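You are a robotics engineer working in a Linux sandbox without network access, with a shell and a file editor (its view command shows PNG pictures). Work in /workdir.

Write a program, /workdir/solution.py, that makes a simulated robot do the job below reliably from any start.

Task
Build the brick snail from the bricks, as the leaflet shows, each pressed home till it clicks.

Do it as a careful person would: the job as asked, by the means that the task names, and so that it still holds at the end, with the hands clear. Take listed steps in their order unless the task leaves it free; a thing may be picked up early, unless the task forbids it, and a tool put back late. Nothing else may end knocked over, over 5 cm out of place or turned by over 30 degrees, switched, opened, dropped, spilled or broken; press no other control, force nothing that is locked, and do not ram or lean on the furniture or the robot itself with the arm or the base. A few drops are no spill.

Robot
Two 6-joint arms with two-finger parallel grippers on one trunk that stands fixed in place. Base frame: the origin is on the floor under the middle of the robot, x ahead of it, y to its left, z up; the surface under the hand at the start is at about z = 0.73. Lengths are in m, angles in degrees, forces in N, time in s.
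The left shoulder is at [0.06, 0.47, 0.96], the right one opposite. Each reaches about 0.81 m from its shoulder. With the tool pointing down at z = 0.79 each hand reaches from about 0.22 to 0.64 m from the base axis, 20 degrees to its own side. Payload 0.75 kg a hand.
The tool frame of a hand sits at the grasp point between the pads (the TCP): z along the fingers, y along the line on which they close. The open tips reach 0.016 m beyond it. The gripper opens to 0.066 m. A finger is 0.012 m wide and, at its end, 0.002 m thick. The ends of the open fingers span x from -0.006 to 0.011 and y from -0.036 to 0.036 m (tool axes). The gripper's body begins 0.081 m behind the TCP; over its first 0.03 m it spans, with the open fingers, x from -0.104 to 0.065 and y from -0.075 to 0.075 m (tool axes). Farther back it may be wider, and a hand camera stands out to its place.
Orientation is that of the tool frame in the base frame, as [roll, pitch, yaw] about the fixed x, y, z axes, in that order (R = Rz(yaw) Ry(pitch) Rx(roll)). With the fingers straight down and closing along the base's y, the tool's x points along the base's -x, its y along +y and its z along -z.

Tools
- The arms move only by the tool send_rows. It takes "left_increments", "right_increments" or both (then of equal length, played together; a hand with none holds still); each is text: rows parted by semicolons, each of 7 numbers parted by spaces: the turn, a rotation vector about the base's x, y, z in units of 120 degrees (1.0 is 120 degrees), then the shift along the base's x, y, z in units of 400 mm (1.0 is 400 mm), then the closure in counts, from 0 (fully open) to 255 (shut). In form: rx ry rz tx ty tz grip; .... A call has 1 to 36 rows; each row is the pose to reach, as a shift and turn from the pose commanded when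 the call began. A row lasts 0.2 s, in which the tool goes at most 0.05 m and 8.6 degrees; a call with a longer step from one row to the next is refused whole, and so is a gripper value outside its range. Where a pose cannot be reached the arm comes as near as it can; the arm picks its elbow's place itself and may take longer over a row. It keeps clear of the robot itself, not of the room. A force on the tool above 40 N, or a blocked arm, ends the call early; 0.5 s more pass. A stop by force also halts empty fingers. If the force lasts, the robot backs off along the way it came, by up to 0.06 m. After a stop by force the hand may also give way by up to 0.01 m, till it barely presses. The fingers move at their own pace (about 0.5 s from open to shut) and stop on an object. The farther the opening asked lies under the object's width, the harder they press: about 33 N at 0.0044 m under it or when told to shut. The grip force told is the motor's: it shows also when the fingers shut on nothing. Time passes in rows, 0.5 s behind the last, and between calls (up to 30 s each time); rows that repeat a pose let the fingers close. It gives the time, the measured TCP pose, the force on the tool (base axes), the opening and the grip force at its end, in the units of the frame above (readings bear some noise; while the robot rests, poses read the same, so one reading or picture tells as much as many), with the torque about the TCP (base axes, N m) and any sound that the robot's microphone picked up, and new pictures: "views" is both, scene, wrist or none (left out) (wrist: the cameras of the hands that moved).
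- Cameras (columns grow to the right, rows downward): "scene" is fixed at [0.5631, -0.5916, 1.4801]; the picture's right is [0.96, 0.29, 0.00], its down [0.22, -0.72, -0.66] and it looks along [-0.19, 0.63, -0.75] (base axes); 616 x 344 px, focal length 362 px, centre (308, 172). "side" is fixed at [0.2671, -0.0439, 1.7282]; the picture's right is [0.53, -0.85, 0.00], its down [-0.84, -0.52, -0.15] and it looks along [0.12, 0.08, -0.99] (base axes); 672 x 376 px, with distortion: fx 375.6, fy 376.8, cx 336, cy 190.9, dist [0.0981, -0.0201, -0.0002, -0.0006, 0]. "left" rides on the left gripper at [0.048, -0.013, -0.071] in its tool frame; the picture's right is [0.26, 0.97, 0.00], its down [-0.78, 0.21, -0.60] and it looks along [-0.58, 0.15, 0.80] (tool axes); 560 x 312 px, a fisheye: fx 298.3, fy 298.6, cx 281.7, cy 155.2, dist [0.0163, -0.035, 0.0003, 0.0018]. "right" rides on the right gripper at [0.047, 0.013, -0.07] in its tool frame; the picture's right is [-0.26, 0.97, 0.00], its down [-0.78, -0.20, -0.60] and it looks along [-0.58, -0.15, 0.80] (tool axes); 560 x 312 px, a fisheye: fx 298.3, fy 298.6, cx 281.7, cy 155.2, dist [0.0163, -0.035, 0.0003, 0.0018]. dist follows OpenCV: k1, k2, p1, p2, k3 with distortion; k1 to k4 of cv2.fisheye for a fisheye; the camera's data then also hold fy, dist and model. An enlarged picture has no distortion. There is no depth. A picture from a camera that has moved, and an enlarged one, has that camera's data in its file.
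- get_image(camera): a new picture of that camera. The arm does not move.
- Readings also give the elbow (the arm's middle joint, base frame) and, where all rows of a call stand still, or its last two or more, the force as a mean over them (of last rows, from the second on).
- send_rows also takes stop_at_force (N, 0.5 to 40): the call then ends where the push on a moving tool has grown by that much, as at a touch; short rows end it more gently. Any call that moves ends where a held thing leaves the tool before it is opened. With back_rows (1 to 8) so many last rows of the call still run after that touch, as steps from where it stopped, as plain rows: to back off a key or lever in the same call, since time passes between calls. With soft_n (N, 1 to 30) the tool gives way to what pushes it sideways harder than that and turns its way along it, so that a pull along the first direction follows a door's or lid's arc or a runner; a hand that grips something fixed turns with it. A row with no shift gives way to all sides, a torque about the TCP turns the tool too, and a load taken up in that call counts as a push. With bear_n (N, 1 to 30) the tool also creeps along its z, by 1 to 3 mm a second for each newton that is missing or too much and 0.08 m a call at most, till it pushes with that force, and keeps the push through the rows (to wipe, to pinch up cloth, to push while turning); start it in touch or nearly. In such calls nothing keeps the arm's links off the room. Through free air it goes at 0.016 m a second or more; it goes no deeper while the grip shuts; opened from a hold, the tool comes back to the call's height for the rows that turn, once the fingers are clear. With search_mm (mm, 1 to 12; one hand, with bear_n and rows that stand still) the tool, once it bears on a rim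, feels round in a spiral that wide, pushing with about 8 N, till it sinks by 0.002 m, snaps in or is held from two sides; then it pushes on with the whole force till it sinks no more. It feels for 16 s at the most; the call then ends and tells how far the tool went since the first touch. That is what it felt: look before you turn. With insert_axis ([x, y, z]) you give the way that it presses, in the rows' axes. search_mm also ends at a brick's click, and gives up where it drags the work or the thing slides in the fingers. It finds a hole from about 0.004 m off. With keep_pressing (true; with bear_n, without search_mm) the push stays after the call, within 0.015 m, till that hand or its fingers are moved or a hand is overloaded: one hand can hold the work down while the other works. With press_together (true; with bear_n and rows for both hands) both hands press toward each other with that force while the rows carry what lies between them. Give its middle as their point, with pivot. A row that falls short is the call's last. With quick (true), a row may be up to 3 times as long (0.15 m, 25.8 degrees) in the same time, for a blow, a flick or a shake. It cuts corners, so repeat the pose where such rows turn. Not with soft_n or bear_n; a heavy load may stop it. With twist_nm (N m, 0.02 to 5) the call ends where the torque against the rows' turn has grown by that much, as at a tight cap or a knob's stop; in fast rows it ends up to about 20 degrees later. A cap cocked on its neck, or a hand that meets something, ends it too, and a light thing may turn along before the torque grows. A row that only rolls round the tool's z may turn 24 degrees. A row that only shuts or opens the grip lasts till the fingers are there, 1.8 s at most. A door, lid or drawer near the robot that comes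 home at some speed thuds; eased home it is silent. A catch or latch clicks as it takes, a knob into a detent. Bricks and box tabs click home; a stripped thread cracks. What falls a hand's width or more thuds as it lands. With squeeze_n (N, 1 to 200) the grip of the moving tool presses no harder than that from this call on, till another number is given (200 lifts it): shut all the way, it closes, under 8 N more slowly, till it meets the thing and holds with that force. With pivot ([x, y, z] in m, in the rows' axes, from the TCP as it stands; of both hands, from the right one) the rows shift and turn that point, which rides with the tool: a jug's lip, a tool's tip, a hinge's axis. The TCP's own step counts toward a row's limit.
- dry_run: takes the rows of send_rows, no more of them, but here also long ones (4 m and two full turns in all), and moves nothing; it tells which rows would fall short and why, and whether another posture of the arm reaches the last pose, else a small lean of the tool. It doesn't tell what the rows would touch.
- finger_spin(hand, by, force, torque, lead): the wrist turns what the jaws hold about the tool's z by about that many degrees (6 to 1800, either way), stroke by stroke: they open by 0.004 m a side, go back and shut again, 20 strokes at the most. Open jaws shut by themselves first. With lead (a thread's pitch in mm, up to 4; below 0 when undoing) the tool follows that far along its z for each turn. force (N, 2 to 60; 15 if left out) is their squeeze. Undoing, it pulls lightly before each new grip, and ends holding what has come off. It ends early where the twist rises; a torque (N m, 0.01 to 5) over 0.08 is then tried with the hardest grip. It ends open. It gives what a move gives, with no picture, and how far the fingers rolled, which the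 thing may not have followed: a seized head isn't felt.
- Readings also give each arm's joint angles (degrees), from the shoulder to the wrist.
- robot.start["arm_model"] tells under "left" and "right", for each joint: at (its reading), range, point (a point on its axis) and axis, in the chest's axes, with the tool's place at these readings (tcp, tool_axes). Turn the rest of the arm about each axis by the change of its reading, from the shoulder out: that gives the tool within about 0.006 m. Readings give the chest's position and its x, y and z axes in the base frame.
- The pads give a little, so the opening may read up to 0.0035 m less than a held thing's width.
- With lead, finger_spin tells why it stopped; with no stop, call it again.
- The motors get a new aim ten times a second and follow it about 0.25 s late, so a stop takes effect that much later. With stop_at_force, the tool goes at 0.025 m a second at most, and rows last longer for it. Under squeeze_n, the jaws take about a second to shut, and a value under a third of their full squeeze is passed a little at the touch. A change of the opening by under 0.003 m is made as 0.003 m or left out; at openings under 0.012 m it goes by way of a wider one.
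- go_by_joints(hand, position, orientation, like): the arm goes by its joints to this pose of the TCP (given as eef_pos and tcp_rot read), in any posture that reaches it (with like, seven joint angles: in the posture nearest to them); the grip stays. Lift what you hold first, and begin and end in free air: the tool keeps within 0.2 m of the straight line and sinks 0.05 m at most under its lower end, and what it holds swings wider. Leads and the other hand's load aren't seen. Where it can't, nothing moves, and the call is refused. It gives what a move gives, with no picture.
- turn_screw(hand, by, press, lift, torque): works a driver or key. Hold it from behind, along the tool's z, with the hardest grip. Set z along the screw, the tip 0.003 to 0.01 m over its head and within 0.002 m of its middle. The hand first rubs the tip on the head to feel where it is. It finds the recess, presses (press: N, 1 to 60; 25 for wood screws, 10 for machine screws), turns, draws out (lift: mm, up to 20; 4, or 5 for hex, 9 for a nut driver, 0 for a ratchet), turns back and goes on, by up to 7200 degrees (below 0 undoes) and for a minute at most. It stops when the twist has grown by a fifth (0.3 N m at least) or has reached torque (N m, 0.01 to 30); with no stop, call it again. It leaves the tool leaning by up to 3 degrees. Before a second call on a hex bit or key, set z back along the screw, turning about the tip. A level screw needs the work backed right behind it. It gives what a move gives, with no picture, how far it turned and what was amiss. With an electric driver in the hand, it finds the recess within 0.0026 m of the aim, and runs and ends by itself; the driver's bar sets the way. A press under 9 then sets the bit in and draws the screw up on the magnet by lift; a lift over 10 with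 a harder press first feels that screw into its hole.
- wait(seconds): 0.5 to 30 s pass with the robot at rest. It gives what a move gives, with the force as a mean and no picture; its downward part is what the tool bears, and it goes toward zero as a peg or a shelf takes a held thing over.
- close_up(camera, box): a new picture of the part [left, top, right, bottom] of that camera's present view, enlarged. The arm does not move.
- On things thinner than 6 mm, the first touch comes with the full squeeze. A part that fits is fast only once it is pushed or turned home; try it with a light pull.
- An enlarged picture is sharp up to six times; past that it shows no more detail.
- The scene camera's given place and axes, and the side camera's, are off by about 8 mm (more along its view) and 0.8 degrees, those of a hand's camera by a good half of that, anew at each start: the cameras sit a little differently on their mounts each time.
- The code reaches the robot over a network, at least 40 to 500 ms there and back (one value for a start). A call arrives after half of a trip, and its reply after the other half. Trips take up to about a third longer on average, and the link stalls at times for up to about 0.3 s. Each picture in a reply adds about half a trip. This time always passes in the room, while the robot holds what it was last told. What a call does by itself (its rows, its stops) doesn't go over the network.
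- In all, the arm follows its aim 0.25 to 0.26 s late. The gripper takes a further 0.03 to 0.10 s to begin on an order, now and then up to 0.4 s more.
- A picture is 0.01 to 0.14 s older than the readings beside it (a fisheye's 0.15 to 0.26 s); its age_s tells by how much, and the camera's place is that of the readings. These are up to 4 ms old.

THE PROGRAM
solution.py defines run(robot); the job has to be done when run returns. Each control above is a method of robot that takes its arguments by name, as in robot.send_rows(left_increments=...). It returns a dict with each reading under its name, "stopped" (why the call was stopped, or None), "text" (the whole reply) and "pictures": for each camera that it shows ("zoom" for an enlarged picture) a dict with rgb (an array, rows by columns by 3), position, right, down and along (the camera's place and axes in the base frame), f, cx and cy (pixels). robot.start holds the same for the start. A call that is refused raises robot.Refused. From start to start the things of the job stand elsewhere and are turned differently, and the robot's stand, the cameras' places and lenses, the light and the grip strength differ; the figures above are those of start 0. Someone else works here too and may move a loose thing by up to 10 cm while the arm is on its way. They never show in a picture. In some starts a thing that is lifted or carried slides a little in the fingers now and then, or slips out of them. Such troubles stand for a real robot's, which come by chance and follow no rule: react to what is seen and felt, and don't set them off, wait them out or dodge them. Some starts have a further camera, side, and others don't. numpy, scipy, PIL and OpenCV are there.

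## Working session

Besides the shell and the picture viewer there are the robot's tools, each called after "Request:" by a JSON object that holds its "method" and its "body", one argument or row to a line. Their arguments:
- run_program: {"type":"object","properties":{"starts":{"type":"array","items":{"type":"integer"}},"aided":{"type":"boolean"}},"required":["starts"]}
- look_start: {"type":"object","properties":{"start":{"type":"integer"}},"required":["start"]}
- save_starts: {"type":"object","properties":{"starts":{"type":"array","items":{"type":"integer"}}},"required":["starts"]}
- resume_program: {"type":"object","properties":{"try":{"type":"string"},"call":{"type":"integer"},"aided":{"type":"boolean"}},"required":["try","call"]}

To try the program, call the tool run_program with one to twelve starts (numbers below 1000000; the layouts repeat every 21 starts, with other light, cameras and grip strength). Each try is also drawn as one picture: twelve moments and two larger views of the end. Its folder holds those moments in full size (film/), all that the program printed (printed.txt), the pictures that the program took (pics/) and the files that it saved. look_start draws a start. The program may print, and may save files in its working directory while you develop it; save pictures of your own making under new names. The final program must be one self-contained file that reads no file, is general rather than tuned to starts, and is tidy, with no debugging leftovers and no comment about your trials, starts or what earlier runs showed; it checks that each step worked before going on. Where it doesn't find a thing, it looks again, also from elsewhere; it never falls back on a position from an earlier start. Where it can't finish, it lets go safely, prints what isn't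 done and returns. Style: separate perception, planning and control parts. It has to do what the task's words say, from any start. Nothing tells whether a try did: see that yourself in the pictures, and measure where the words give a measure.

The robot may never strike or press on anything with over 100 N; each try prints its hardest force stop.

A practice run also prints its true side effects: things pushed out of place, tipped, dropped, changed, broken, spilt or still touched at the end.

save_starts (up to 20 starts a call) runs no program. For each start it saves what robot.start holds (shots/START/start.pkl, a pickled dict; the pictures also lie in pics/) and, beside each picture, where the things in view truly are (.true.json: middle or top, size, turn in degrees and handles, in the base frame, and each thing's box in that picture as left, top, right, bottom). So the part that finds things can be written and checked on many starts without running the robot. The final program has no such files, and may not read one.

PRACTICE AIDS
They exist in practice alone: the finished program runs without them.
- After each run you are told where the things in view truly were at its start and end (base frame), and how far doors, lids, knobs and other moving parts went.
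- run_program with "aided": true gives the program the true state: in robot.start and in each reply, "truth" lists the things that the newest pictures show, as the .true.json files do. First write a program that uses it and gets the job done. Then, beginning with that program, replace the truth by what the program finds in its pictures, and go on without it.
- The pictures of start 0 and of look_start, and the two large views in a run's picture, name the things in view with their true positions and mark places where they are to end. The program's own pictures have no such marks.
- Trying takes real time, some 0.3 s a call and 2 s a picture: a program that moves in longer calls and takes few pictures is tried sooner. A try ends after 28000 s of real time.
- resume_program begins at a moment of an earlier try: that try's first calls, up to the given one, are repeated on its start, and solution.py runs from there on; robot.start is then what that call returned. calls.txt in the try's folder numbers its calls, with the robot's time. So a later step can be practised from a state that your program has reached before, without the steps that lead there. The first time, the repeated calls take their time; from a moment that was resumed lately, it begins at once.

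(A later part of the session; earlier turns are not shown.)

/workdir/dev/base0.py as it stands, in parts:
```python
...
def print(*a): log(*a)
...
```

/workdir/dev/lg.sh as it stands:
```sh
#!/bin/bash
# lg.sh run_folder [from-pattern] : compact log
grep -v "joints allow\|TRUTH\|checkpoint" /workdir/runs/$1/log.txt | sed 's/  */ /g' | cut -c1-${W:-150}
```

```bash
cd /workdir && W=170 dev/lg.sh 030_start0 | sed -n '393,516p' | grep -v "^ go\|pic" | head -70; ls runs/030_start0 | grep jpg | tr '\n' ' ' | cut -c1-1500
```

```text
PICK yellow 2x4 brick [ 0.414 -0.068] 0.20 0.0476
 sight brick 4 rise 0 0.69 0.84 n361 [ -5.6 8.4 0.2 | 0.4 -0.5 -0.9]
 sight brick 4 rise 0 0.63 0.81 n361 [ 0.0 -0.1 0.5 | 0.2 -0.1 0.1]
 shut 0.0305 33.3
 held 0.64 n332 [ -0.4 -0.3 -0.5 | 0.3 -0.1 0.1]
 held 0.76 n332 [ 0.4 0.2 -0.4 | -0.3 0.1 -0.1]
 sight plate 12 rise 0 0.71 0.81 n697 [ -1.5 -5.4 -1.8 | 0.0 0.4 0.1]
 held 0.77 n332 [ 0.1 0.0 -0.0 | -0.1 0.5 -0.0]
 sight plate 12 rise 0 0.68 0.81 n744 [ 2.9 0.6 0.7 | 0.0 0.1 -0.0]
 SOUND heard: click
 REL [ -12.0 2.5 23.7 | 0.3 2.7 -0.1]
 SET yellow 2x4 brick attempts 1 heard: click
 push 0 [-1.47, -0.18, 7.41] sync [0.772 0.287 0.003] xyz [ 460.223 -273.678 784.957] w 0.0305
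 sight plate 12 rise 0 0.54 0.59 n1613 [ 12.1 6.4 -0.7 | -0.2 -0.1 0.1]
 sight plate 12 rise 0 0.55 0.60 n1613 [ 12.1 6.4 -0.7 | -0.2 -0.1 0.1]
 sight plate 12 rise 0.006 0.32 0.34 n1647 [ 9.7 4.6 1.5 | 0.5 0.4 0.7]
 sight plate 12 rise -0.006 0.55 0.60 n1613 [ 12.1 6.4 -0.7 | -0.2 -0.1 0.1]
SETBACK the green plate is not where it was seen
 plate? 0.22 -159 [ 0.79 -0.153 0.714]
 plate? 0.23 -111 [ 0.789 -0.153 0.716]
 plate? 0.57 347 [ 0.496 -0.242 0.732]
 plate? 0.66 492 [ 0.496 -0.242 0.731]
 SURVEY 13 13 12 of 13 True ['0.66', '0.79', '0.78', '0.80', '0.76', '0.79', '0.79', '0.72', '0.79', '0.70', '0.76', '0.65', '0.72']
 plate? 0.20 -130 [ 0.803 -0.13 0.71 ]
 plate? 0.00 0 [ 0.897 -0.089 0.719]
 plate? 0.42 103 [ 0.51 -0.233 0.723]
 plate? 0.49 222 [ 0.51 -0.233 0.723]
 SURVEY 13 13 12 of 13 True ['0.49', '0.70', '0.69', '0.68', '0.69', '0.65', '0.61', '0.68', '0.68', '0.70', '0.64', '0.73', '0.63']
 plate? 0.00 0 [0.494 0.593 0.742]
 plate? 0.16 -196 [0.551 0.501 0.736]
 plate? 0.00 0 [0.895 0.224 0.732]
 plate? 0.00 0 [0.895 0.224 0.732]
 plate? 0.00 0 [0.568 0.003 0.73 ]
 plate? 0.00 0 [0.568 0.003 0.73 ]
 SURVEY 3 13 12 of 13 True ['0.66', '0.56', '0.54']
 plate? 0.18 -285 [ 0.502 -0.243 0.719]
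 plate? 0.20 -248 [ 0.502 -0.243 0.719]
 plate? 0.00 0 [ 0.82 -0.269 0.73 ]
 plate? 0.00 0 [ 0.82 -0.269 0.73 ]
 plate? 0.11 -407 [ 0.497 -0.231 0.73 ]
 plate? 0.18 -278 [ 0.507 -0.248 0.722]
 SURVEY 3 13 12 of 13 True ['0.66', '0.61', '0.56']
 plate? 0.24 -185 [ 0.498 -0.242 0.722]
 plate? 0.29 -103 [ 0.498 -0.242 0.722]
 plate? 0.00 0 [ 0.72 -0.045 0.729]
 plate? 0.00 0 [ 0.785 -0.094 0.73 ]
 plate? 0.24 -184 [ 0.498 -0.242 0.722]
 plate? 0.29 -103 [ 0.498 -0.242 0.722]
 SURVEY 5 13 12 of 13 True ['0.75', '0.62', '0.53', '0.69', '0.59']
 plate? 0.00 0 [ 0.879 -0.104 0.731]
 plate? 0.00 0 [ 0.879 -0.104 0.731]
 plate? 0.00 0 [ 0.62 -0.232 0.725]
 plate? 0.00 0 [ 0.62 -0.232 0.725]
 plate? 0.22 -59 [ 0.829 -0.158 0.724]
 plate? 0.00 0 [ 0.9 -0.093 0.725]
 SURVEY 5 13 12 of 13 True ['0.77', '0.76', '0.73', '0.67', '0.73']
 plate? 0.09 -140 [0.372 0.409 0.728]
 plate? 0.13 -294 [0.436 0.424 0.732]
 SURVEY 3 13 12 of 13 True ['0.75', '0.61', '0.84']
 plate? 0.36 -1 [ 0.506 -0.246 0.719]
 plate? 0.40 86 [ 0.505 -0.246 0.719]
 SURVEY 1 13 12 of 13 True ['0.40']
 plate? 0.26 -43 [ 0.509 -0.258 0.721]
 plate? 0.26 -54 [ 0.511 -0.258 0.719]
 SURVEY 2 13 12 of 13 True ['0.55', '0.60']
 plate? 0.00 0 [ 0.579 -0.24 0.734]
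 plate? 0.00 0 [ 0.579 -0.24 0.734]
 plate? 0.26 -48 [ 0.397 -0.239 0.739]
 plate? 0.00 0 [ 0.404 -0.296 0.739]
 plate? 0.00 0 [ 0.135 -0.209 0.723]
v001_top.jpg v002_locate.jpg v003_locate.jpg v004_locate.jpg v005_locate.jpg v006_locate.jpg v007_locate.jpg v008_locate.jpg v009_locate.jpg v010_locate.jpg v011_locate.jpg v012_site.jpg v013_site.jpg v014_lost.jpg v015_lost.jpg v016_top.jpg v017_top.jpg v018_top.jpg v019_top.jpg v020_top.jpg v021_top.jpg v022_top.jpg v023_top.jpg v024_top.jpg v025_top.jpg v026_top.jpg v027_top.jpg v028_locate.jpg v029_locate.jpg v030_locate.jpg v031_top.jpg v032_top.jpg v033_top.jpg v034_top.jpg v035_top.jpg v036_top.jpg v037_top.jpg v038_top.jpg v039_top.jpg v040_top.jpg v041_top.jpg v042_top.jpg v043_locate.jpg v044_locate.jpg v045_locate.jpg v046_locate.jpg v047_locate.jpg v048_locate.jpg v049_locate.jpg v050_locate.jpg v051_site.jpg v052_site.jpg v053_lost.jpg v054_top.jpg v055_top.jpg v056_top.jpg v057_top.jpg v058_top.jpg v059_top.jpg v060_top.jpg v061_top.jpg v062_top.jpg v063_top.jpg v064_top.jpg v065_top.jpg v066_top.jpg v067_top.jpg v068_top.jpg v069_top.jpg v070_top.jpg v071_top.jpg v072_top.jpg v073_top.jpg v074_top.jpg v075_top.jpg v076_top.jpg v077_top.jpg v078_top.jpg v079_top.jpg v080_top.jpg v081_top.jpg v082_top.jpg v083_top.jpg v084_top.jpg v085_top.jpg v086_top.jpg v087_top.jpg v088_top.jpg v089_top.jpg v090_top.jpg v091_top.jpg v092_top.jpg v093_top.jpg v094_top.jpg v095_top.jpg v096_top.jpg v097_top.jpg v098_top.jpg v099_top.jpg v100_top.jpg v101_top.jpg v102_top.jpg v103_top.jpg v104_top.jpg v105_top.jpg v106_top.jpg v107_top.jpg v108_top.jpg v109_top.jpg v110_top.jpg 
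```

```bash
cd /workdir && W=170 dev/lg.sh 030_start0 | sed -n '77,220p' | grep -v "^ go" | head -90
```

```text
PICK yellow 2x4 brick [ 0.541 -0.288] 0.20 0.0476
 sight brick 4 rise 0 0.80 0.91 n361 [ 0.4 -0.5 -0.4 | 0.1 -0.6 0.3]
 pic 10 locate
 sight brick 4 rise 0 0.74 0.88 n361 [ 0.1 -0.0 0.9 | 0.1 -0.1 0.0]
 pic 11 locate
 shut 0.0305 32.7
 held 0.73 n333 [ 0.5 -0.2 -0.6 | 0.1 0.1 -0.2]
 held 0.64 n333 [ 0.3 0.0 -0.4 | 0.2 0.4 0.1]
 sight plate 12 rise 0 0.70 0.83 n718 [ -2.5 0.9 -0.4 | -0.4 0.2 -2.3]
 pic 12 site
 held 0.62 n333 [ 0.1 0.0 -0.1 | 0.0 -0.0 0.0]
 sight plate 12 rise 0 0.68 0.82 n804 [ -0.0 -0.1 0.7 | -0.1 0.0 0.1]
 pic 13 site
 REL [ -0.9 1.4 3.9 | 0.4 -0.1 -0.0]
 held 0.65 n333 [ -0.0 -0.0 0.0 | 0.0 -0.0 0.0]
 sight plate 12 rise 0 0.23 0.11 n808 [ 3.5 -4.7 -1.1 | -0.5 0.0 -0.5]
 sight plate 12 rise 0 0.25 0.26 n794 [ -1.5 -1.8 1.2 | -0.0 0.1 -0.3]
 sight plate 12 rise 0.006 0.42 0.47 n813 [ -1.3 -2.8 6.6 | 0.1 0.1 -0.1]
 sight plate 12 rise -0.006 0.27 0.21 n803 [ 2.2 -4.8 -4.1 | 0.4 -0.3 -0.5]
 pic 14 lost
 sight plate 12 rise 0 0.22 0.10 n809 [ 3.2 -4.8 -0.4 | -0.4 0.2 -0.4]
 sight plate 12 rise 0 0.27 0.21 n804 [ 0.8 -5.3 -2.0 | -0.3 0.0 -0.5]
 sight plate 12 rise 0.006 0.42 0.47 n814 [ -1.3 -2.9 6.7 | 0.1 0.2 -0.1]
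 sight plate 12 rise -0.006 0.28 0.20 n796 [ 0.4 -5.2 -3.3 | 0.4 -0.2 -0.5]
 pic 15 lost
SETBACK the plate is not where it was seen
 to [ 0.54 -0.29]
 held 0.79 n333 [ -0.0 -0.0 0.1 | -0.0 -0.1 -0.1]
 plate? 0.72 529 [ 0.579 -0.276 0.731]
 plate? 0.72 529 [ 0.579 -0.276 0.731]
 SURVEY 14 14 13 of 14 True ['0.72', '0.80', '0.78', '0.80', '0.80', '0.77', '0.75', '0.79', '0.79', '0.72', '0.77', '0.70', '0.74', '0.65']
 pic 16 top
 plate? 0.61 368 [ 0.593 -0.267 0.723]
 plate? 0.61 368 [ 0.593 -0.267 0.723]
 SURVEY 14 14 13 of 14 True ['0.61', '0.70', '0.69', '0.69', '0.70', '0.71', '0.69', '0.67', '0.61', '0.64', '0.67', '0.70', '0.63', '0.72']
 pic 17 top
 plate? 0.17 -225 [0.533 0.444 0.726]
 plate? 0.17 -225 [0.533 0.444 0.726]
 plate? 0.26 -5 [0.082 0.401 0.728]
 plate? 0.26 -5 [0.082 0.401 0.728]
 plate? 0.46 18 [0.369 0.153 0.711]
 plate? 0.46 18 [0.369 0.153 0.711]
 SURVEY 2 14 13 of 14 True ['0.67', '0.56']
 pic 18 top
 plate? 0.13 -366 [ 0.502 -0.225 0.731]
 plate? 0.13 -366 [ 0.502 -0.225 0.731]
 plate? 0.00 0 [ 0.886 -0.174 0.731]
 plate? 0.00 0 [ 0.886 -0.174 0.731]
 plate? 0.11 -383 [ 0.502 -0.212 0.726]
 plate? 0.11 -383 [ 0.502 -0.212 0.726]
 SURVEY 1 14 13 of 14 True ['0.63']
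 pic 19 top
 plate? 0.13 -354 [ 0.54 -0.249 0.73 ]
 plate? 0.13 -354 [ 0.54 -0.249 0.73 ]
 plate? 0.15 -320 [ 0.563 -0.256 0.728]
 plate? 0.15 -320 [ 0.563 -0.256 0.728]
 plate? 0.14 -332 [ 0.469 -0.276 0.729]
 plate? 0.14 -332 [ 0.469 -0.276 0.729]
 SURVEY 5 14 13 of 14 True ['0.73', '0.72', '0.63', '0.59', '0.53']
 pic 20 top
 plate? 0.00 0 [ 0.57 -0.223 0.726]
 plate? 0.00 0 [ 0.57 -0.223 0.726]
 plate? 0.21 -68 [ 0.627 -0.198 0.727]
 plate? 0.21 -68 [ 0.627 -0.198 0.727]
 plate? 0.34 -4 [ 0.448 -0.041 0.73 ]
 plate? 0.34 -4 [ 0.448 -0.041 0.73 ]
 SURVEY 6 14 13 of 14 True ['0.69', '0.72', '0.70', '0.72', '0.63', '0.72']
 pic 21 top
 plate? 0.00 0 [0.499 0.634 0.734]
 plate? 0.00 0 [0.499 0.634 0.734]
 plate? 0.00 0 [0.674 0.146 0.727]
 plate? 0.00 0 [0.674 0.146 0.727]
 SURVEY 3 14 13 of 14 True ['0.75', '0.62', '0.83']
 pic 22 top
 plate? 0.28 -108 [ 0.588 -0.283 0.722]
 plate? 0.28 -108 [ 0.588 -0.283 0.722]
 plate? 0.29 -101 [ 0.588 -0.283 0.722]
 plate? 0.29 -101 [ 0.588 -0.283 0.722]
 plate? 0.09 -411 [ 0.636 -0.206 0.728]
 plate? 0.09 -411 [ 0.636 -0.206 0.728]
 SURVEY 1 14 13 of 14 True ['0.54']
 pic 23 top
 plate? 0.34 -8 [ 0.55 -0.332 0.726]
 plate? 0.34 -8 [ 0.55 -0.332 0.726]
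 plate? 0.06 -479 [0.488 0.102 0.737]
 plate? 0.06 -479 [0.488 0.102 0.737]
 plate? 0.00 0 [0.639 0.48 0.73 ]
 plate? 0.00 0 [0.639 0.48 0.73 ]
 SURVEY 2 14 13 of 14 True ['0.63', '0.59']
 pic 24 top
```

```bash
cd /workdir && cat dev/lib.py | head -50; python3 -c "
import cv2,numpy as np
r='runs/030_start0/'
fs=['v013_site','v014_lost','v051_site','v052_site','v053_lost']
ims=[cv2.imread(r+f+'.jpg') for f in fs]
print([i.shape for i in ims])
t=cv2.imread(r+'v016_top.jpg');print(t.shape)
ims=[cv2.resize(i,(700,388)) for i in ims]
ims.append(cv2.resize(t[100:500,700:1325],(700,388)))
cv2.imwrite('/tmp/m.png',np.vstack([np.hstack(ims[0:2]),np.hstack(ims[2:4]),np.hstack(ims[4:6])]))"
```

```text
import glob,sys,pickle,json,time,os
src=''.join(open(f).read() for f in sorted(glob.glob('/workdir/src/[a-y]_*.py')))
open('/tmp/_all.py','w').write(src)
exec(compile(src,'/tmp/_all.py','exec'))
sys.path.insert(0,'/workdir')
from dev.mont import mont
np.set_printoptions(precision=3,suppress=True,linewidth=200)
def log(*a): pass
def save(*a): pass
def kind_of(name):
    if 'plate' in name: return PLATE
    if 'sloped' in name: return SLOPE
    if 'round' in name: return ROUND
    for k,v in (('by-two',TWO),('by-three',THREE),('by-four',FOUR)):
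        if k in name: return v
def true_pose(t):
    return flat_pose(t['centre'][0],t['centre'][1],t['foot_top_z'][0],t['yaw']*DEG)
def draw(view,bodies,frame,img=None,col=(0,255,255),screens=(),k=1):
    if img is None: img=cv2.resize(np.ascontiguousarray(view.rgb[...,::-1]),None,fx=k,fy=k,interpolation=cv2.INTER_CUBIC)
    e=edges_in_sight(view,bodies,frame,screens)
    for p in view.project(apply(frame,e.point)):
        p=(p+.5)*k-.5
        cv2.circle(img,tuple(np.rint(p*16).astype(int)),14,col,-1,cv2.LINE_AA,4)
    return img
def fmt(d): return '[%6.1f %6.1f %6.1f | %5.1f %5.1f %5.1f]'%(*(d[:3]/MM),*(d[3:]/DEG))
from dev.plot import plot
BGR=dict(yellow=(0,190,240),red=(0,0,220),white=(200,200,200),blue=(220,60,0),black=(0,0,0),green=(60,160,40))
def draw_layout(L,title='',k=450,extra=()):
    im=np.full((int(.7*k),int(1.1*k),3),255,np.uint8)
    P=lambda p:np.rint(np.stack([(.58-p[...,1])*k,(.82-p[...,0])*k],-1)).astype(np.int32)
    g=L.ground.grid[::2,::2].reshape(-1,3)
    for p in P(g[L.ground.room(g)>0]): cv2.circle(im,tuple(p),3,(225,240,245),-1)
    for p in P(g[L.ground.gap(g)<=0]): cv2.circle(im,tuple(p),2,(90,90,90),-1)
    for y in(.47,-.47):
        for r in(.57,.70): cv2.circle(im,tuple(P(np.array([.06,y]))),int(r*k),(180,180,180),1)
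    def box(c,col,th=-1):
        q=P(apply(c.pose,box_corners((*-c.half,0),(*c.half,0))))
        cv2.drawContours(im,[cv2.convexHull(q)],-1,col,th)
    for p in [L.plate]+L.loose: box(column_of(p.kind,p.pose),BGR[p.colour])
    for b in L.built: box(column_of(b.kind,L.plate.pose@b.pose),BGR[b.colour])
    for c in extra: box(c,(255,0,255),1)
    cv2.putText(im,title,(5,15),0,.5,(0,0,0));return im
def load_pic(path):
    d=json.load(open(path[:-4]+'.json'));d['rgb']=cv2.imread(path)[...,::-1];return d
def nominal_mount(s,side):
    d=pickle.load(open(f'/workdir/shots/{s}/start.pkl','rb'))
    tool=pose(Rotation.from_euler('xyz',d[side+'_tcp_rot'],degrees=True).as_matrix(),d[side+'_eef_pos'])
    return inverse(tool)@View(d['pictures'][side]).frame
def draw_fingers(v,mount,opening,img=None,col=(0,255,255)):
    if img is None: img=np.ascontiguousarray(v.rgb[...,::-1]).copy()
[(560, 560, 3), (560, 560, 3), (560, 560, 3), (560, 560, 3), (560, 560, 3)]
(825, 1325, 3)
```

View /tmp/m.png

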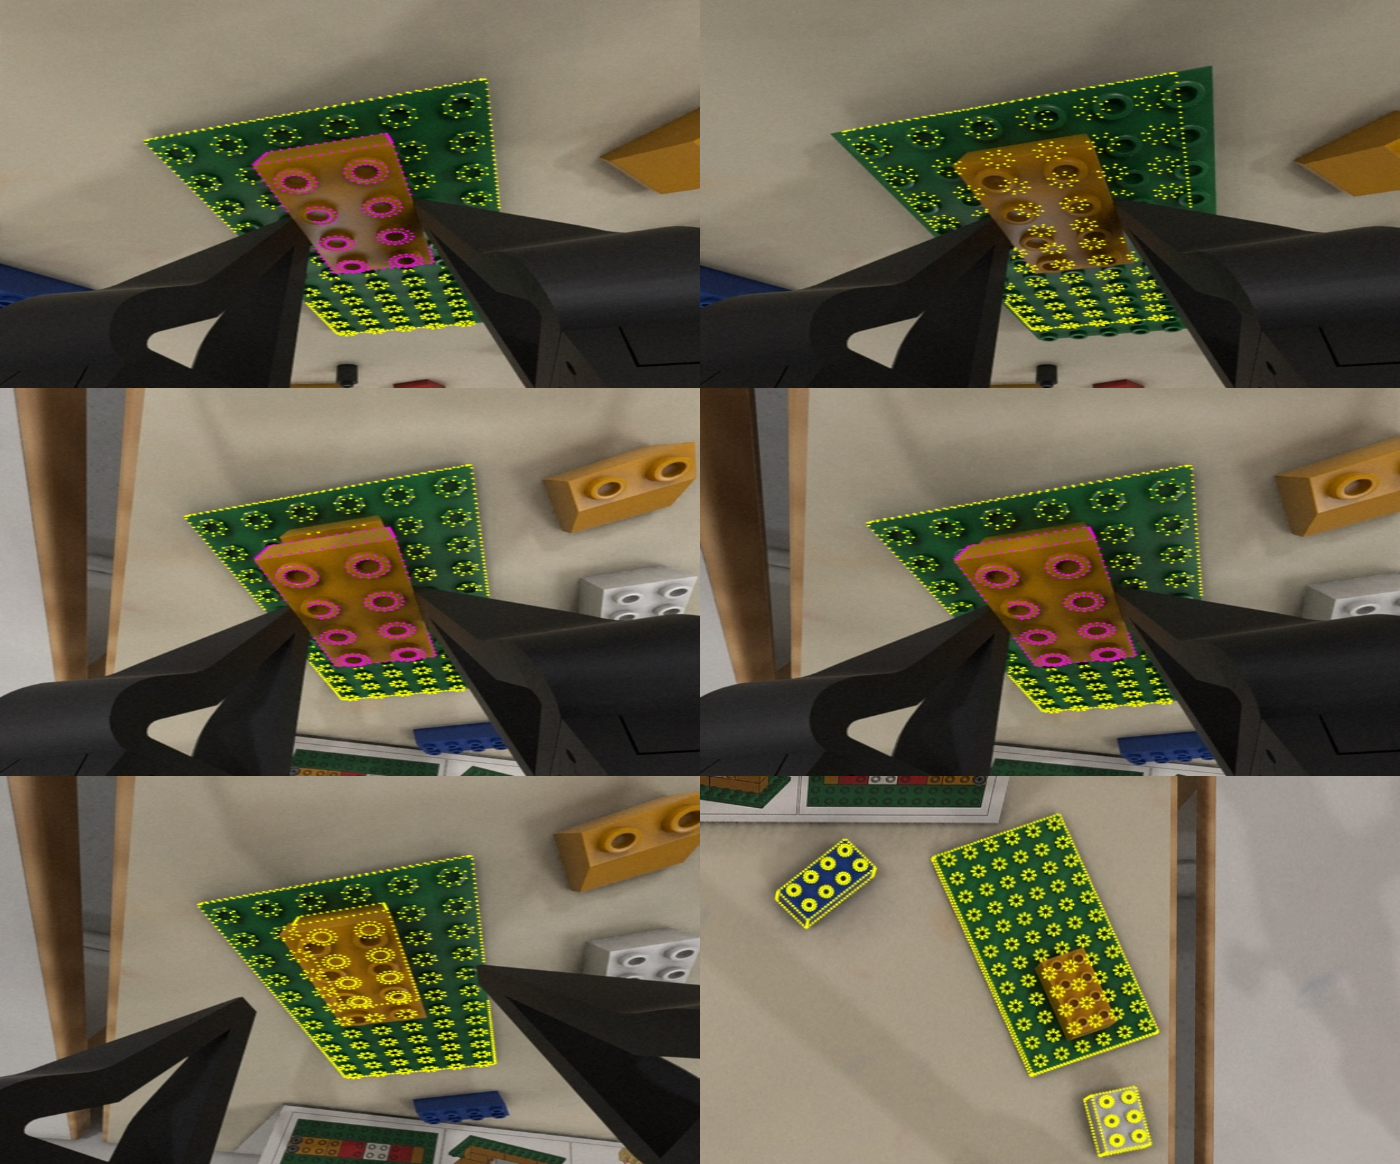

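```bash
cd /workdir && W=190 dev/lg.sh 030_start4 | grep -n "=====\|SETBACK\|SET \|RELAY\|DRAG\|PICK\|STOP\|HANGS\|TOP\|MEND\|TEXT\|SITE\|BEYOND\| to \[" | head -70
```

```text
14:===== yellow 2x4 brick
15:SITE [0.06 0.47 0.96] [ 15.0 45.0 0.0 | 0.0 0.0 0.0]
23:RELAY red 2x3 brick [0.432 0.16 ] left 0.05 0.0476 lean [-0. 0.]
37: to [0.444 0.19 ]
42:PICK yellow 2x4 brick [0.281 0.2 ] 0.28 0.0476
68: SET yellow 2x4 brick attempts 1 
77:===== yellow 2x4 brick
86:RELAY yellow 2x4 brick [ 0.462 -0.186] right 1.15 0.0476 lean [ 0.423 -0. ]
98: to [0.284 0.142]
104:PICK yellow 2x4 brick [0.285 0.144] 0.18 0.0476
140: HANGS
148:===== yellow 2x2 slope
150:RELAY yellow 2x2 slope [ 0.56 -0.211] right 1.15 0.0476 lean [-0.423 0. ]
162: to [0.3 0.142]
168:PICK yellow 2x2 slope [0.301 0.144] 0.60 0.0476
208: SET yellow 2x2 slope attempts 3 heard: click
215:===== red 2x3 brick
216:PICK red 2x3 brick [0.441 0.193] 0.13 0.0476
268: SET red 2x3 brick attempts 4 heard: click
275:===== white 2x3 brick
277:RELAY white 2x3 brick [ 0.467 -0.393] right 2.01 0.0476 lean [ 0.574 -0. ]
281: BEYOND [ 9.082 27.831 132.619 148.329 15.977 17.921]
282:RELAY white 2x3 brick [ 0.463 -0.391] right 1.55 0.0636 lean [-0. -0.5]
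296: to [0.3 0.142]
302:PICK white 2x3 brick [0.301 0.143] 0.24 0.0476
325: SET white 2x3 brick attempts 1 heard: click
332:===== yellow 2x2 brick
333:PICK yellow 2x2 brick [0.408 0.243] 0.31 0.0476
361: SET yellow 2x2 brick attempts 2 heard: click
368:===== blue 2x4 brick
370:RELAY blue 2x4 brick [ 0.522 -0.31 ] right 1.58 0.0476 lean [ 0.5 -0. ]
382: to [0.284 0.142]
388:PICK blue 2x4 brick [0.284 0.143] 0.18 0.0476
411: SET blue 2x4 brick attempts 1 heard: click
418:===== white 2x2 brick
419:RELAY white 2x2 brick [ 0.463 -0.069] left 1.60 0.0476 lean [-0. -0.5]
431: to [0.492 0.158]
436:PICK white 2x2 brick [0.495 0.156] 0.18 0.0476
476: SET white 2x2 brick attempts 3 heard: click
483:===== red 2x2 slope
484:PICK red 2x2 slope [ 0.285 -0.062] 1.04 0.0476
519: SET red 2x2 slope attempts 2 
529:SETBACK the red 2x2 slope has not stayed on its place
612:===== red 2x2 slope
614:RELAY red 2x2 slope [0.585 0.158] left 0.70 0.0476 lean [-0.259 0. ]
626: to [0.492 0.158]
631:PICK red 2x2 slope [0.495 0.157] 0.61 0.0476
869:SETBACK the red 2x2 slope does not find its studs
871: to [0.492 0.158]
961:===== red 2x2 slope
962:SITE [ 0.06 -0.47 0.96] [ -45.0 -45.0 0.0 | 0.0 0.0 -15.0]
963:DRAG yellow 2x3 brick [ 0.55 -0.009] [ 0.016 -0.089 0. ] lean [ 0.339 -0.367]
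971:SETBACK the yellow 2x3 brick is not where it was seen
1059:===== red 2x2 slope
1060:SITE [ 0.06 -0.47 0.96] [ -45.0 -45.0 0.0 | 0.0 0.0 -15.0]
1061:DRAG yellow 2x3 brick [ 0.55 -0.009] [ 0.016 -0.089 0. ] lean [ 0.339 -0.368]
1069:SETBACK the yellow 2x3 brick is not where it was seen
1153:===== red 2x2 slope
1154:SITE [ 0.06 -0.47 0.96] [ -45.0 -45.0 0.0 | 0.0 0.0 -15.0]
1155:DRAG yellow 2x3 brick [ 0.55 -0.009] [ 0.016 -0.089 0. ] lean [ 0.339 -0.368]
1163:SETBACK the yellow 2x3 brick is not where it was seen
1249:===== red 2x2 slope
1250:SITE [ 0.06 -0.47 0.96] [ -45.0 -45.0 0.0 | 0.0 0.0 -15.0]
1251:DRAG yellow 2x3 brick [ 0.55 -0.009] [ 0.016 -0.089 0. ] lean [ 0.339 -0.368]
1259:SETBACK the yellow 2x3 brick is not where it was seen
```

```bash
cd /workdir && W=190 dev/lg.sh 030_start1 | grep -n "=====\|SETBACK\|SET \|RELAY\|DRAG\|PICK\|STOP\|HANGS\|TOP\|MEND\|TEXT\|SITE\|BEYOND\| to \[" | tail -42
```

```text
464: SET yellow 2x2 brick attempts 2 heard: click
471:===== blue 2x4 brick
472:PICK blue 2x4 brick [ 0.4 -0.326] 0.16 0.0476
506: SET blue 2x4 brick attempts 2 heard: click
513:===== white 2x2 brick
514:PICK white 2x2 brick [ 0.463 -0.076] 0.31 0.0476
602: SET white 2x2 brick attempts 9 heard: click
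609:===== red 2x2 slope
610:PICK red 2x2 slope [ 0.379 -0.263] 0.44 0.0476
648: SET red 2x2 slope attempts 4 heard: click
655:===== white 2x2 brick
656:PICK white 2x2 brick [ 0.639 -0.368] 1.99 0.0476
660: BEYOND [ 9.83 79.842 9.706 0.835 89.411 -17.529]
661:RELAY white 2x2 brick [ 0.657 -0.363] right 0.43 0.0476 lean [0.259 0. ]
677: to [ 0.604 -0.402]
682:PICK white 2x2 brick [ 0.606 -0.401] 0.17 0.0476
710: SET white 2x2 brick attempts 2 heard: click
717:===== red 2x2 slope
719:RELAY red 2x2 slope [0.674 0.23 ] left 2.91 0.0476 lean [0.423 0. ]
748:SETBACK the fingers do not get down to the red 2x2 slope
759:===== red 2x2 slope
761:RELAY red 2x2 slope [0.674 0.23 ] left 3.16 0.0476 lean [ 0.5 -0. ]
777: TEXT stopped in row 5 (left hand): the force on the tool passed its limit at 42 N (the readings are from after the stop); the commanded pose is now the measured one
778: STOPPED stopped in row 5 (left hand): the force on the tool passed its limit at 42 N (the readings are from after the stop); the commanded pose is now the measured one [-28.04, 12.01, 30.62
779:SETBACK the left arm was stopped: stopped in row 5 (left hand): the force on the tool passed its limit at 42 N (the readings are from after the stop); the commanded pose is now the measured 
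790:===== red 2x2 slope
792:RELAY red 2x2 slope [0.674 0.23 ] left 4.06 0.0476 lean [0.643 0. ]
799:SETBACK the red 2x2 slope is not where it was seen
881:===== red 2x2 slope
882:DRAG red 2x2 slope [0.674 0.23 ] [-0.07 0. 0. ] lean [0.391 0.16 ]
901:RELAY red 2x2 slope [0.61 0.234] left 1.63 0.0476 lean [0.174 0. ]
948:SETBACK the fingers do not get down to the red 2x2 slope
956:===== red 2x2 slope
958:RELAY red 2x2 slope [0.61 0.234] left 2.07 0.0476 lean [ 0.259 -0. ]
974: TEXT stopped in row 6 (left hand): the force on the tool passed its limit at 40 N (the readings are from after the stop); the commanded pose is now the measured one
975: STOPPED stopped in row 6 (left hand): the force on the tool passed its limit at 40 N (the readings are from after the stop); the commanded pose is now the measured one [-14.68, -2.92, 34.94
976:SETBACK the left arm was stopped: stopped in row 6 (left hand): the force on the tool passed its limit at 40 N (the readings are from after the stop); the commanded pose is now the measured 
987:===== red 2x2 slope
989:RELAY red 2x2 slope [0.61 0.234] left 2.43 0.0476 lean [0.423 0. ]
993: TEXT stopped in row 5 (left hand): the force on the tool passed its limit at 40 N (the readings are from after the stop); the commanded pose is now the measured one
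994: STOPPED stopped in row 5 (left hand): the force on the tool passed its limit at 40 N (the readings are from after the stop); the commanded pose is now the measured one [-0.4, 0.6, 1.7] [ 0.
995:SETBACK the left arm was stopped: stopped in row 5 (left hand): the force on the tool passed its limit at 40 N (the readings are from after the stop); the commanded pose is now the measured 
```

```bash
cd /workdir && W=150 dev/lg.sh 030_start1 | sed -n '717,800p' | grep -v "plate?"; cat runs/030_start1/printed.txt | head -30
```

```text
===== red 2x2 slope
 go [ -0.2 0.1 3.4 | 0.2 -0.4 0.2] t 840 w 0.066 [4.28, 1.09, 0.61] sync [0.063 0.006 1.696]
RELAY red 2x2 slope [0.674 0.23 ] left 2.91 0.0476 lean [0.423 0. ]
 go [ -1.5 1.5 -0.0 | 0.2 0.6 -0.1] t 845 w 0.0473 [0.55, -0.21, 2.04] sync [-0.682 -0.284 1.169]
 sight slope 2 rise 0 0.75 0.87 n147 [ 7.1 -12.7 1.5 | -0.6 0.1 0.6]
 pic 105 locate
 go [ -1.0 -0.9 -1.2 | 0.3 0.3 -0.3] t 847 w 0.0473 [-10.4, 3.37, 1.94] sync [-0.88 -0.6 -2.572]
 sight slope 2 rise 0 0.70 0.89 n163 [ 0.6 -0.1 0.9 | -0.0 0.0 -0.1]
 pic 106 locate
 go [ -1.4 -0.6 -2.6 | 0.4 0.4 -0.2] t 849 w 0.0473 [-8.2, 2.29, 2.14] sync [-0.629 -0.961 -1.763]
 go [ -1.3 1.5 -4.3 | 0.1 0.6 0.1] t 850 w 0.0473 [14.13, -4.7, -3.22] sync [1.476 0.215 4.293]
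 go [ -0.8 -0.8 -3.0 | 0.2 0.2 -0.0] t 851 w 0.0473 [-11.7, 3.54, 1.75] sync [-0.779 -0.54 -3.216]
 go [ -1.1 0.9 -1.8 | -0.0 0.5 0.1] t 853 w 0.0473 [14.05, -4.62, -3.69] sync [1.105 0.281 4.135]
 go [ -1.1 -1.1 -0.3 | 0.1 0.2 -0.1] t 854 w 0.0473 [-11.6, 3.63, 1.55] sync [-1.172 -0.277 -3.084]
 go [ 2.2 -1.5 10.2 | -0.5 -0.1 0.4] t 856 w 0.0473 [-17.36, 5.95, 11.56] sync [-0.66 -0.703 -3.22 ]
 go [ -1.4 0.9 -2.3 | 0.2 0.3 0.2] t 857 w 0.0473 [13.75, -4.51, -4.12] sync [0.97 0.593 3.708]
 go [ -2.6 -0.3 -2.4 | 0.1 0.6 -0.1] t 858 w 0.0473 [14.36, -4.86, -3.21] sync [1.112 0.59 4.378]
 go [ -0.5 -0.4 1.1 | -0.1 -0.0 -0.1] t 860 w 0.0473 [-11.77, 4.03, 1.41] sync [-1.482 0.042 -3.523]
 go [ 2.7 -1.1 10.2 | -0.3 -0.1 0.3] t 861 w 0.0473 [-16.64, 5.8, 10.4] sync [-0.67 -1.131 -3.062]
 go [ -1.4 0.2 -1.6 | 0.0 0.4 -0.2] t 863 w 0.0473 [13.82, -4.52, -3.89] sync [1.104 0.347 4.076]
 go [ -1.7 1.3 -0.5 | 0.1 0.1 -0.2] t 864 w 0.0473 [14.04, -4.41, -2.93] sync [0.664 1.252 3.565]
 go [ -2.2 0.6 1.4 | -0.0 -0.1 -0.2] t 866 w 0.0473 [-11.54, 3.88, 1.67] sync [-2.095 1.379 -4.021]
 go [ -0.8 1.6 -0.9 | -0.0 0.0 -0.2] t 867 w 0.0473 [14.0, -4.7, -3.53] sync [0.768 0.976 3.614]
 go [ 0.8 0.8 0.7 | 0.1 -0.0 -0.0] t 869 w 0.0473 [-11.91, 3.89, 1.43] sync [-1.08 -0.743 -3.065]
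 go [ 2.3 1.1 10.0 | -0.2 -0.3 0.6] t 870 w 0.0473 [-11.19, 4.3, 14.58] sync [-0.47 0.404 -2.272]
 go [ -1.0 1.9 -5.7 | 0.2 0.7 -0.0] t 872 w 0.0473 [7.03, -2.59, -4.25] sync [ 1.393 -0.755 2.303]
 go [ 1.5 1.6 -2.9 | 0.3 0.3 -0.2] t 873 w 0.0473 [13.99, -4.91, -3.28] sync [ 1.919 -1.043 4.676]
 go [ 0.8 1.5 0.8 | 0.3 0.1 -0.2] t 874 w 0.0473 [-12.21, 4.17, 1.69] sync [-0.925 -1.076 -2.693]
 go [ -0.9 1.1 -3.5 | -0.1 0.1 0.2] t 876 w 0.0473 [14.05, -4.5, -3.23] sync [1.061 0.983 3.251]
 go [ -0.3 -0.9 -0.4 | -0.2 -0.0 0.1] t 877 w 0.0473 [-11.88, 4.02, 1.94] sync [-1.207 0.013 -3.647]
 go [ 3.3 -1.6 10.4 | -0.8 -0.2 0.8] t 879 w 0.0473 [-18.75, 6.77, 13.47] sync [-0.401 -0.773 -3.856]
SETBACK the fingers do not get down to the red 2x2 slope
 go [ -0.4 1.1 -0.5 | 0.1 -0.1 -0.1] t 884 w 0.0473 [4.38, -1.2, 0.47] sync [0.381 0.392 1.323]
 go [ 0.9 -4.4 1.7 | -0.4 0.2 -0.2] t 887 w 0.0473 [-1.23, -3.12, -1.39] sync [-0.187 -0.605 -0.496]
 go [ -3.0 5.1 1.6 | -0.1 0.1 0.4] t 891 w 0.066 [-1.14, 3.21, -1.81] sync [-0.889 -0.033 -0.853]
 SURVEY 5 5 4 of 4 True ['0.73', '0.75', '0.73', '0.73', '0.75']
 pic 107 top
 LOOSE [('yellow 2x3 brick', [0.391, -0.089]), ('red 2x2 slope', [0.674, 0.23]), ('black round', [0.463, 0.023]), ('black round', [0.523, 0.194])] [ 0
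===== red 2x2 slope
 go [ -2.0 -0.9 -2.8 | 0.0 0.6 0.3] t 926 w 0.0473 [-3.68, 1.03, -1.66] sync [-0.39 0.159 -1.302]
RELAY red 2x2 slope [0.674 0.23 ] left 3.16 0.0476 lean [ 0.5 -0. ]
 go [ -1.1 2.4 -3.5 | 0.3 0.2 0.1] t 933 w 0.0473 [2.02, -0.27, 2.35] sync [-0.489 0.396 0.59 ]
 sight slope 2 rise 0 0.88 0.91 n118 [ 1.4 -0.3 -3.7 | 0.6 -0.1 0.5]
 pic 108 locate
 go [ -2.0 0.6 -2.0 | 0.4 0.2 -0.1] t 935 w 0.0473 [-9.31, 3.2, 2.3] sync [-1.123 0.272 -2.638]
 sight slope 2 rise 0 0.83 0.84 n118 [ 0.2 0.0 0.7 | 0.2 -0.2 -0.0]
 pic 109 locate
 go [ 0.4 1.6 5.1 | -0.1 0.2 0.6] t 936 w 0.0473 [-13.78, 4.91, 9.8] sync [-0.936 0.131 -3.439]
 go [ 0.2 1.8 0.9 | 0.3 -0.7 -0.9] t 938 w 0.0476 [15.23, -4.71, -3.38] sync [0.704 1.053 3.14 ]
 go [ 0.2 3.5 4.2 | -0.4 0.8 1.2] t 939 w 0.0473 [-16.16, 5.87, 11.45] sync [-0.579 -0.33 -3.582]
 go [ 2.4 0.8 -1.5 | 0.5 -0.5 -0.6] t 940 w 0.0476 [13.19, -3.58, -2.27] sync [ 1.526 -0.139 3.209]
 go [ 0.3 2.2 5.0 | -0.3 0.3 0.8] t 942 w 0.0473 [-17.32, 5.81, 12.91] sync [-0.659 -0.001 -4.591]
 go [ 1.3 0.1 -0.8 | 0.4 -0.8 -1.2] t 943 w 0.0478 [14.28, -4.53, -2.19] sync [1.26 0.657 3.009]
 go [ 0.5 3.6 4.6 | -0.1 0.3 1.3] t 944 w 0.0473 [-18.59, 7.49, 16.18] sync [-0.372 0.242 -5.247]
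 go [ 1.9 0.5 -0.5 | 0.1 -0.8 -0.5] t 946 w 0.0476 [14.19, -4.48, -1.73] sync [1.189 0.79 2.561]
 go [ 0.1 3.0 4.9 | -0.5 0.6 1.2] t 947 w 0.0473 [-17.52, 6.58, 14.37] sync [-0.494 0.195 -4.535]
 TEXT stopped in row 5 (left hand): the force on the tool passed its limit at 42 N (the readings are from after the stop); the commanded pose is now t
 STOPPED stopped in row 5 (left hand): the force on the tool passed its limit at 42 N (the readings are from after the stop); the commanded pose is no
SETBACK the left arm was stopped: stopped in row 5 (left hand): the force on the tool passed its limit at 42 N (the readings are from after the stop);
 confirm False [-0.269 -0.041 0.075 0.265 -0.317 -0.155]
 go [ -0.4 0.7 5.4 | 0.2 -0.6 0.3] t 956 w 0.0473 [0.5, -0.2, 2.0] sync [-0.27 -0.385 0.464]
 go [ -1.1 -5.0 0.2 | -0.3 0.0 0.4] t 960 w 0.0473 [-1.18, -3.29, -1.28] sync [-0.537 -0. -0.95 ]
 SURVEY 5 5 4 of 4 True ['0.73', '0.74', '0.73', '0.74', '0.74']
 pic 110 top
 LOOSE [('yellow 2x3 brick', [0.391, -0.089]), ('red 2x2 slope', [0.674, 0.23]), ('black round', [0.463, 0.023]), ('black round', [0.523, 0.194])] [ 0
===== red 2x2 slope
 go [ -0.0 -0.0 -1.2 | 0.2 0.8 0.9] t 995 w 0.0473 [-3.96, 0.9, -1.47] sync [ 0.103 -0.632 -0.854]
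RELAY red 2x2 slope [0.674 0.23 ] left 4.06 0.0476 lean [0.643 0. ]
 go [ -3.4 3.0 -5.3 | 0.2 1.0 0.4] t 1000 w 0.0473 [-5.17, 1.56, 2.32] sync [-0.649 0.088 -1.146]
 sight slope 2 rise 0 0.21 0.23 n147 [ 10.3 -8.4 -0.8 | 0.2 0.0 1.3]
 sight slope 2 rise 0 0.21 0.23 n147 [ 8.9 -6.8 0.8 | 0.2 -0.1 1.7]
 sight slope 2 rise 0.006 0.22 0.26 n147 [ 7.1 -5.3 2.5 | 0.3 0.1 1.5]
 sight slope 2 rise -0.006 0.22 0.24 n147 [ 12.4 -9.9 -2.7 | 0.1 -0.4 1.9]
 pic 111 lost
SETBACK the red 2x2 slope is not where it was seen
 go [ 3.6 -0.2 1.6 | -0.3 -0.1 0.2] t 1005 w 0.0473 [4.55, -1.06, 0.51] sync [ 0.975 -0.403 1.669]
Setback with the red 2x2 slope: the fingers do not get down to the red 2x2 slope.
Setback with the red 2x2 slope: the left arm was stopped: stopped in row 5 (left hand): the force on the tool passed its limit at 42 N (the readings are from after the stop); the commanded pose is now the measured one.
Setback with the red 2x2 slope: the red 2x2 slope is not where it was seen.
Setback with the red 2x2 slope: the fingers do not get down to the red 2x2 slope.
Setback with the red 2x2 slope: the left arm was stopped: stopped in row 6 (left hand): the force on the tool passed its limit at 40 N (the readings are from after the stop); the commanded pose is now the measured one.
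Setback with the red 2x2 slope: the left arm was stopped: stopped in row 5 (left hand): the force on the tool passed its limit at 40 N (the readings are from after the stop); the commanded pose is now the measured one.
Stopped: the red 2x2 slope could not be set.
Not done: the red 2x2 slope of layer 4 is not set.
Not done: the yellow 2x3 brick of layer 3 is not set.
Not done: the black round of layer 4 is not set.
Not done: the black round of layer 4 is not set.
```

```bash
cd /workdir && W=150 dev/lg.sh 030_start4 | sed -n '483,530p' | grep -v "plate?"
```

```text
===== red 2x2 slope
PICK red 2x2 slope [ 0.285 -0.062] 1.04 0.0476
 go [ -0.9 -0.6 -0.2 | -0.0 0.2 -0.3] t 702 w 0.048 [0.34, -1.61, 2.03] sync [-0.627 -0.379 0.473]
 sight slope 2 rise 0 0.81 0.88 n163 [ 13.1 5.6 -2.4 | 0.4 0.2 0.1]
 pic 72 locate
 go [ -1.5 2.7 -2.3 | 0.6 0.1 0.2] t 704 w 0.048 [-1.98, 4.45, 1.58] sync [-1.13 -0.139 -1.508]
 sight slope 2 rise 0 0.74 0.80 n147 [ 0.1 -0.1 0.4 | -0.1 0.2 0.0]
 pic 73 locate
 go [ -0.1 -0.3 0.2 | 0.2 0.2 0.0] t 706 w 0.048 [-4.37, 8.94, 1.6] sync [-0.94 -0.995 -2.608]
 go [ 0.1 0.7 -2.6 | 0.1 -0.0 0.0] t 708 w 0.048 [0.59, -1.84, 1.87] sync [-0.591 0.055 0.116]
 go [ 1.2 -3.1 4.9 | -0.8 -0.3 0.0] t 710 w 0.048 [3.17, -7.04, -3.12] sync [0.598 0.567 2.069]
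 go [ 1.2 0.3 1.8 | -0.1 -0.1 0.2] t 711 w 0.048 [5.89, -11.94, -3.23] sync [0.865 0.576 4.19 ]
 go [ -0.2 -0.9 1.3 | -0.1 0.2 0.0] t 713 w 0.048 [-4.81, 9.7, 0.89] sync [-1.276 -0.702 -3.075]
 go [ 0.6 0.0 1.3 | -0.0 -0.0 0.1] t 714 w 0.048 [0.82, -1.22, 2.15] sync [-0.827 -0.248 0.416]
 shut 0.0304 28.9
 go [ 0.9 -1.9 3.8 | -0.2 -0.1 -0.1] t 718 w 0.0304 [1.25, -2.7, -3.54] sync [ 0.816 -0.557 1.595]
 held 0.75 n115 [ -0.4 0.3 -0.7 | 0.2 0.0 -0.1]
 go [ 2.6 -0.6 -0.6 | -0.3 -0.2 0.3] t 722 w 0.0304 [6.97, -7.48, -1.52] sync [1.239 0.001 3.085]
 held 0.73 n115 [ -0.1 0.1 0.2 | -0.0 0.1 -0.2]
 sight plate 12 rise 0 0.75 0.79 n949 [ -2.1 -4.1 2.0 | -0.1 -0.2 -0.4]
 pic 74 site
 go [ -0.9 -0.2 -0.9 | -0.0 -0.0 -0.1] t 724 w 0.0304 [1.16, -1.23, 1.82] sync [-0.787 0.111 0.181]
 held 0.68 n115 [ 0.3 -0.1 -0.3 | -0.1 0.3 0.5]
 sight plate 12 rise 0 0.72 0.76 n770 [ 0.1 0.0 0.0 | -0.0 -0.0 0.0]
 pic 75 site
 REL [ -1.2 1.7 4.8 | 0.3 0.1 0.0]
 go [ -0.6 0.9 -0.4 | 0.3 0.0 0.1] t 730 w 0.0304 [7.48, -7.84, -1.94] sync [0.986 0.464 3.505]
 held 0.70 n115 [ 0.1 -0.1 -0.2 | 0.3 -0.0 -0.0]
 sight plate 12 rise 0 0.74 0.78 n769 [ -0.1 0.0 -0.4 | 0.1 0.0 -0.0]
 pic 76 site
 REL [ 0.5 -0.2 2.9 | 0.2 0.1 -0.1]
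 push 24 [6.68, -7.25, 31.99] sync [0.224 1.285 2.958] xyz [416.726 54.432 824.374] w 0.0304
 held 0.63 n115 [ -0.2 -0.1 -0.1 | 0.2 -0.5 -0.4]
 sight plate 12 rise 0 0.71 0.79 n734 [ 0.5 0.1 -0.3 | -0.1 -0.0 0.0]
 pic 77 site
 REL [ 0.3 0.1 3.0 | 0.5 0.5 0.2]
 SET red 2x2 slope attempts 2 
 push 20 [2.76, -3.48, 27.04] sync [-0.005 0.66 1.675] xyz [416.5 54.556 824.613] w 0.0304
 push 23 [3.08, -2.46, 28.28] sync [-0.245 0.549 1.59 ] xyz [416.408 54.652 824.614] w 0.0304
 push 26 [6.24, -7.77, 33.75] sync [0.216 1.084 2.983] xyz [416.507 54.652 824.513] w 0.0304
 push 0 [-2.23, 2.17, -0.91] sync [-0.26 -0.205 -0.36 ] xyz [415.233 55.865 824.818] w 0.0304
 go [ 0.1 -0.3 1.4 | -0.1 -0.0 0.1] t 746 w 0.0394 [0.61, -0.54, -3.26] sync [0.569 0.122 0.48 ]
 sight plate 12 rise 0 0.62 0.70 n1170 [ -1.6 1.2 0.8 | 0.1 -0.0 0.1]
 pic 78 locate
 sight plate 12 rise 0 0.62 0.70 n1170 [ -0.0 -0.0 0.1 | 0.0 -0.0 0.0]
 misfit red 2x2 slope 0.20 n132 [ 0.2 -0.0 -1.6 | -0.2 -1.2 -0.1]
SETBACK the red 2x2 slope has not stayed on its place
 go [ 1.4 -0.7 1.2 | -0.2 -0.7 0.2] t 753 w 0.0655 [4.61, -0.88, 0.23] sync [0.286 0.217 1.459]
```

```bash
cd /workdir && python3 -c "
import cv2,numpy as np
a='runs/030_start1/';b='runs/030_start4/'
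fs=[a+'v105_locate',a+'v106_locate',a+'v109_locate',b+'v076_site',b+'v077_site',b+'v078_locate']
ims=[cv2.imread(f+'.jpg') for f in fs]
cv2.imwrite('/tmp/m.png',np.vstack([np.hstack(ims[0:3]),np.hstack(ims[3:6])]))"
```

```text
(no output)
```

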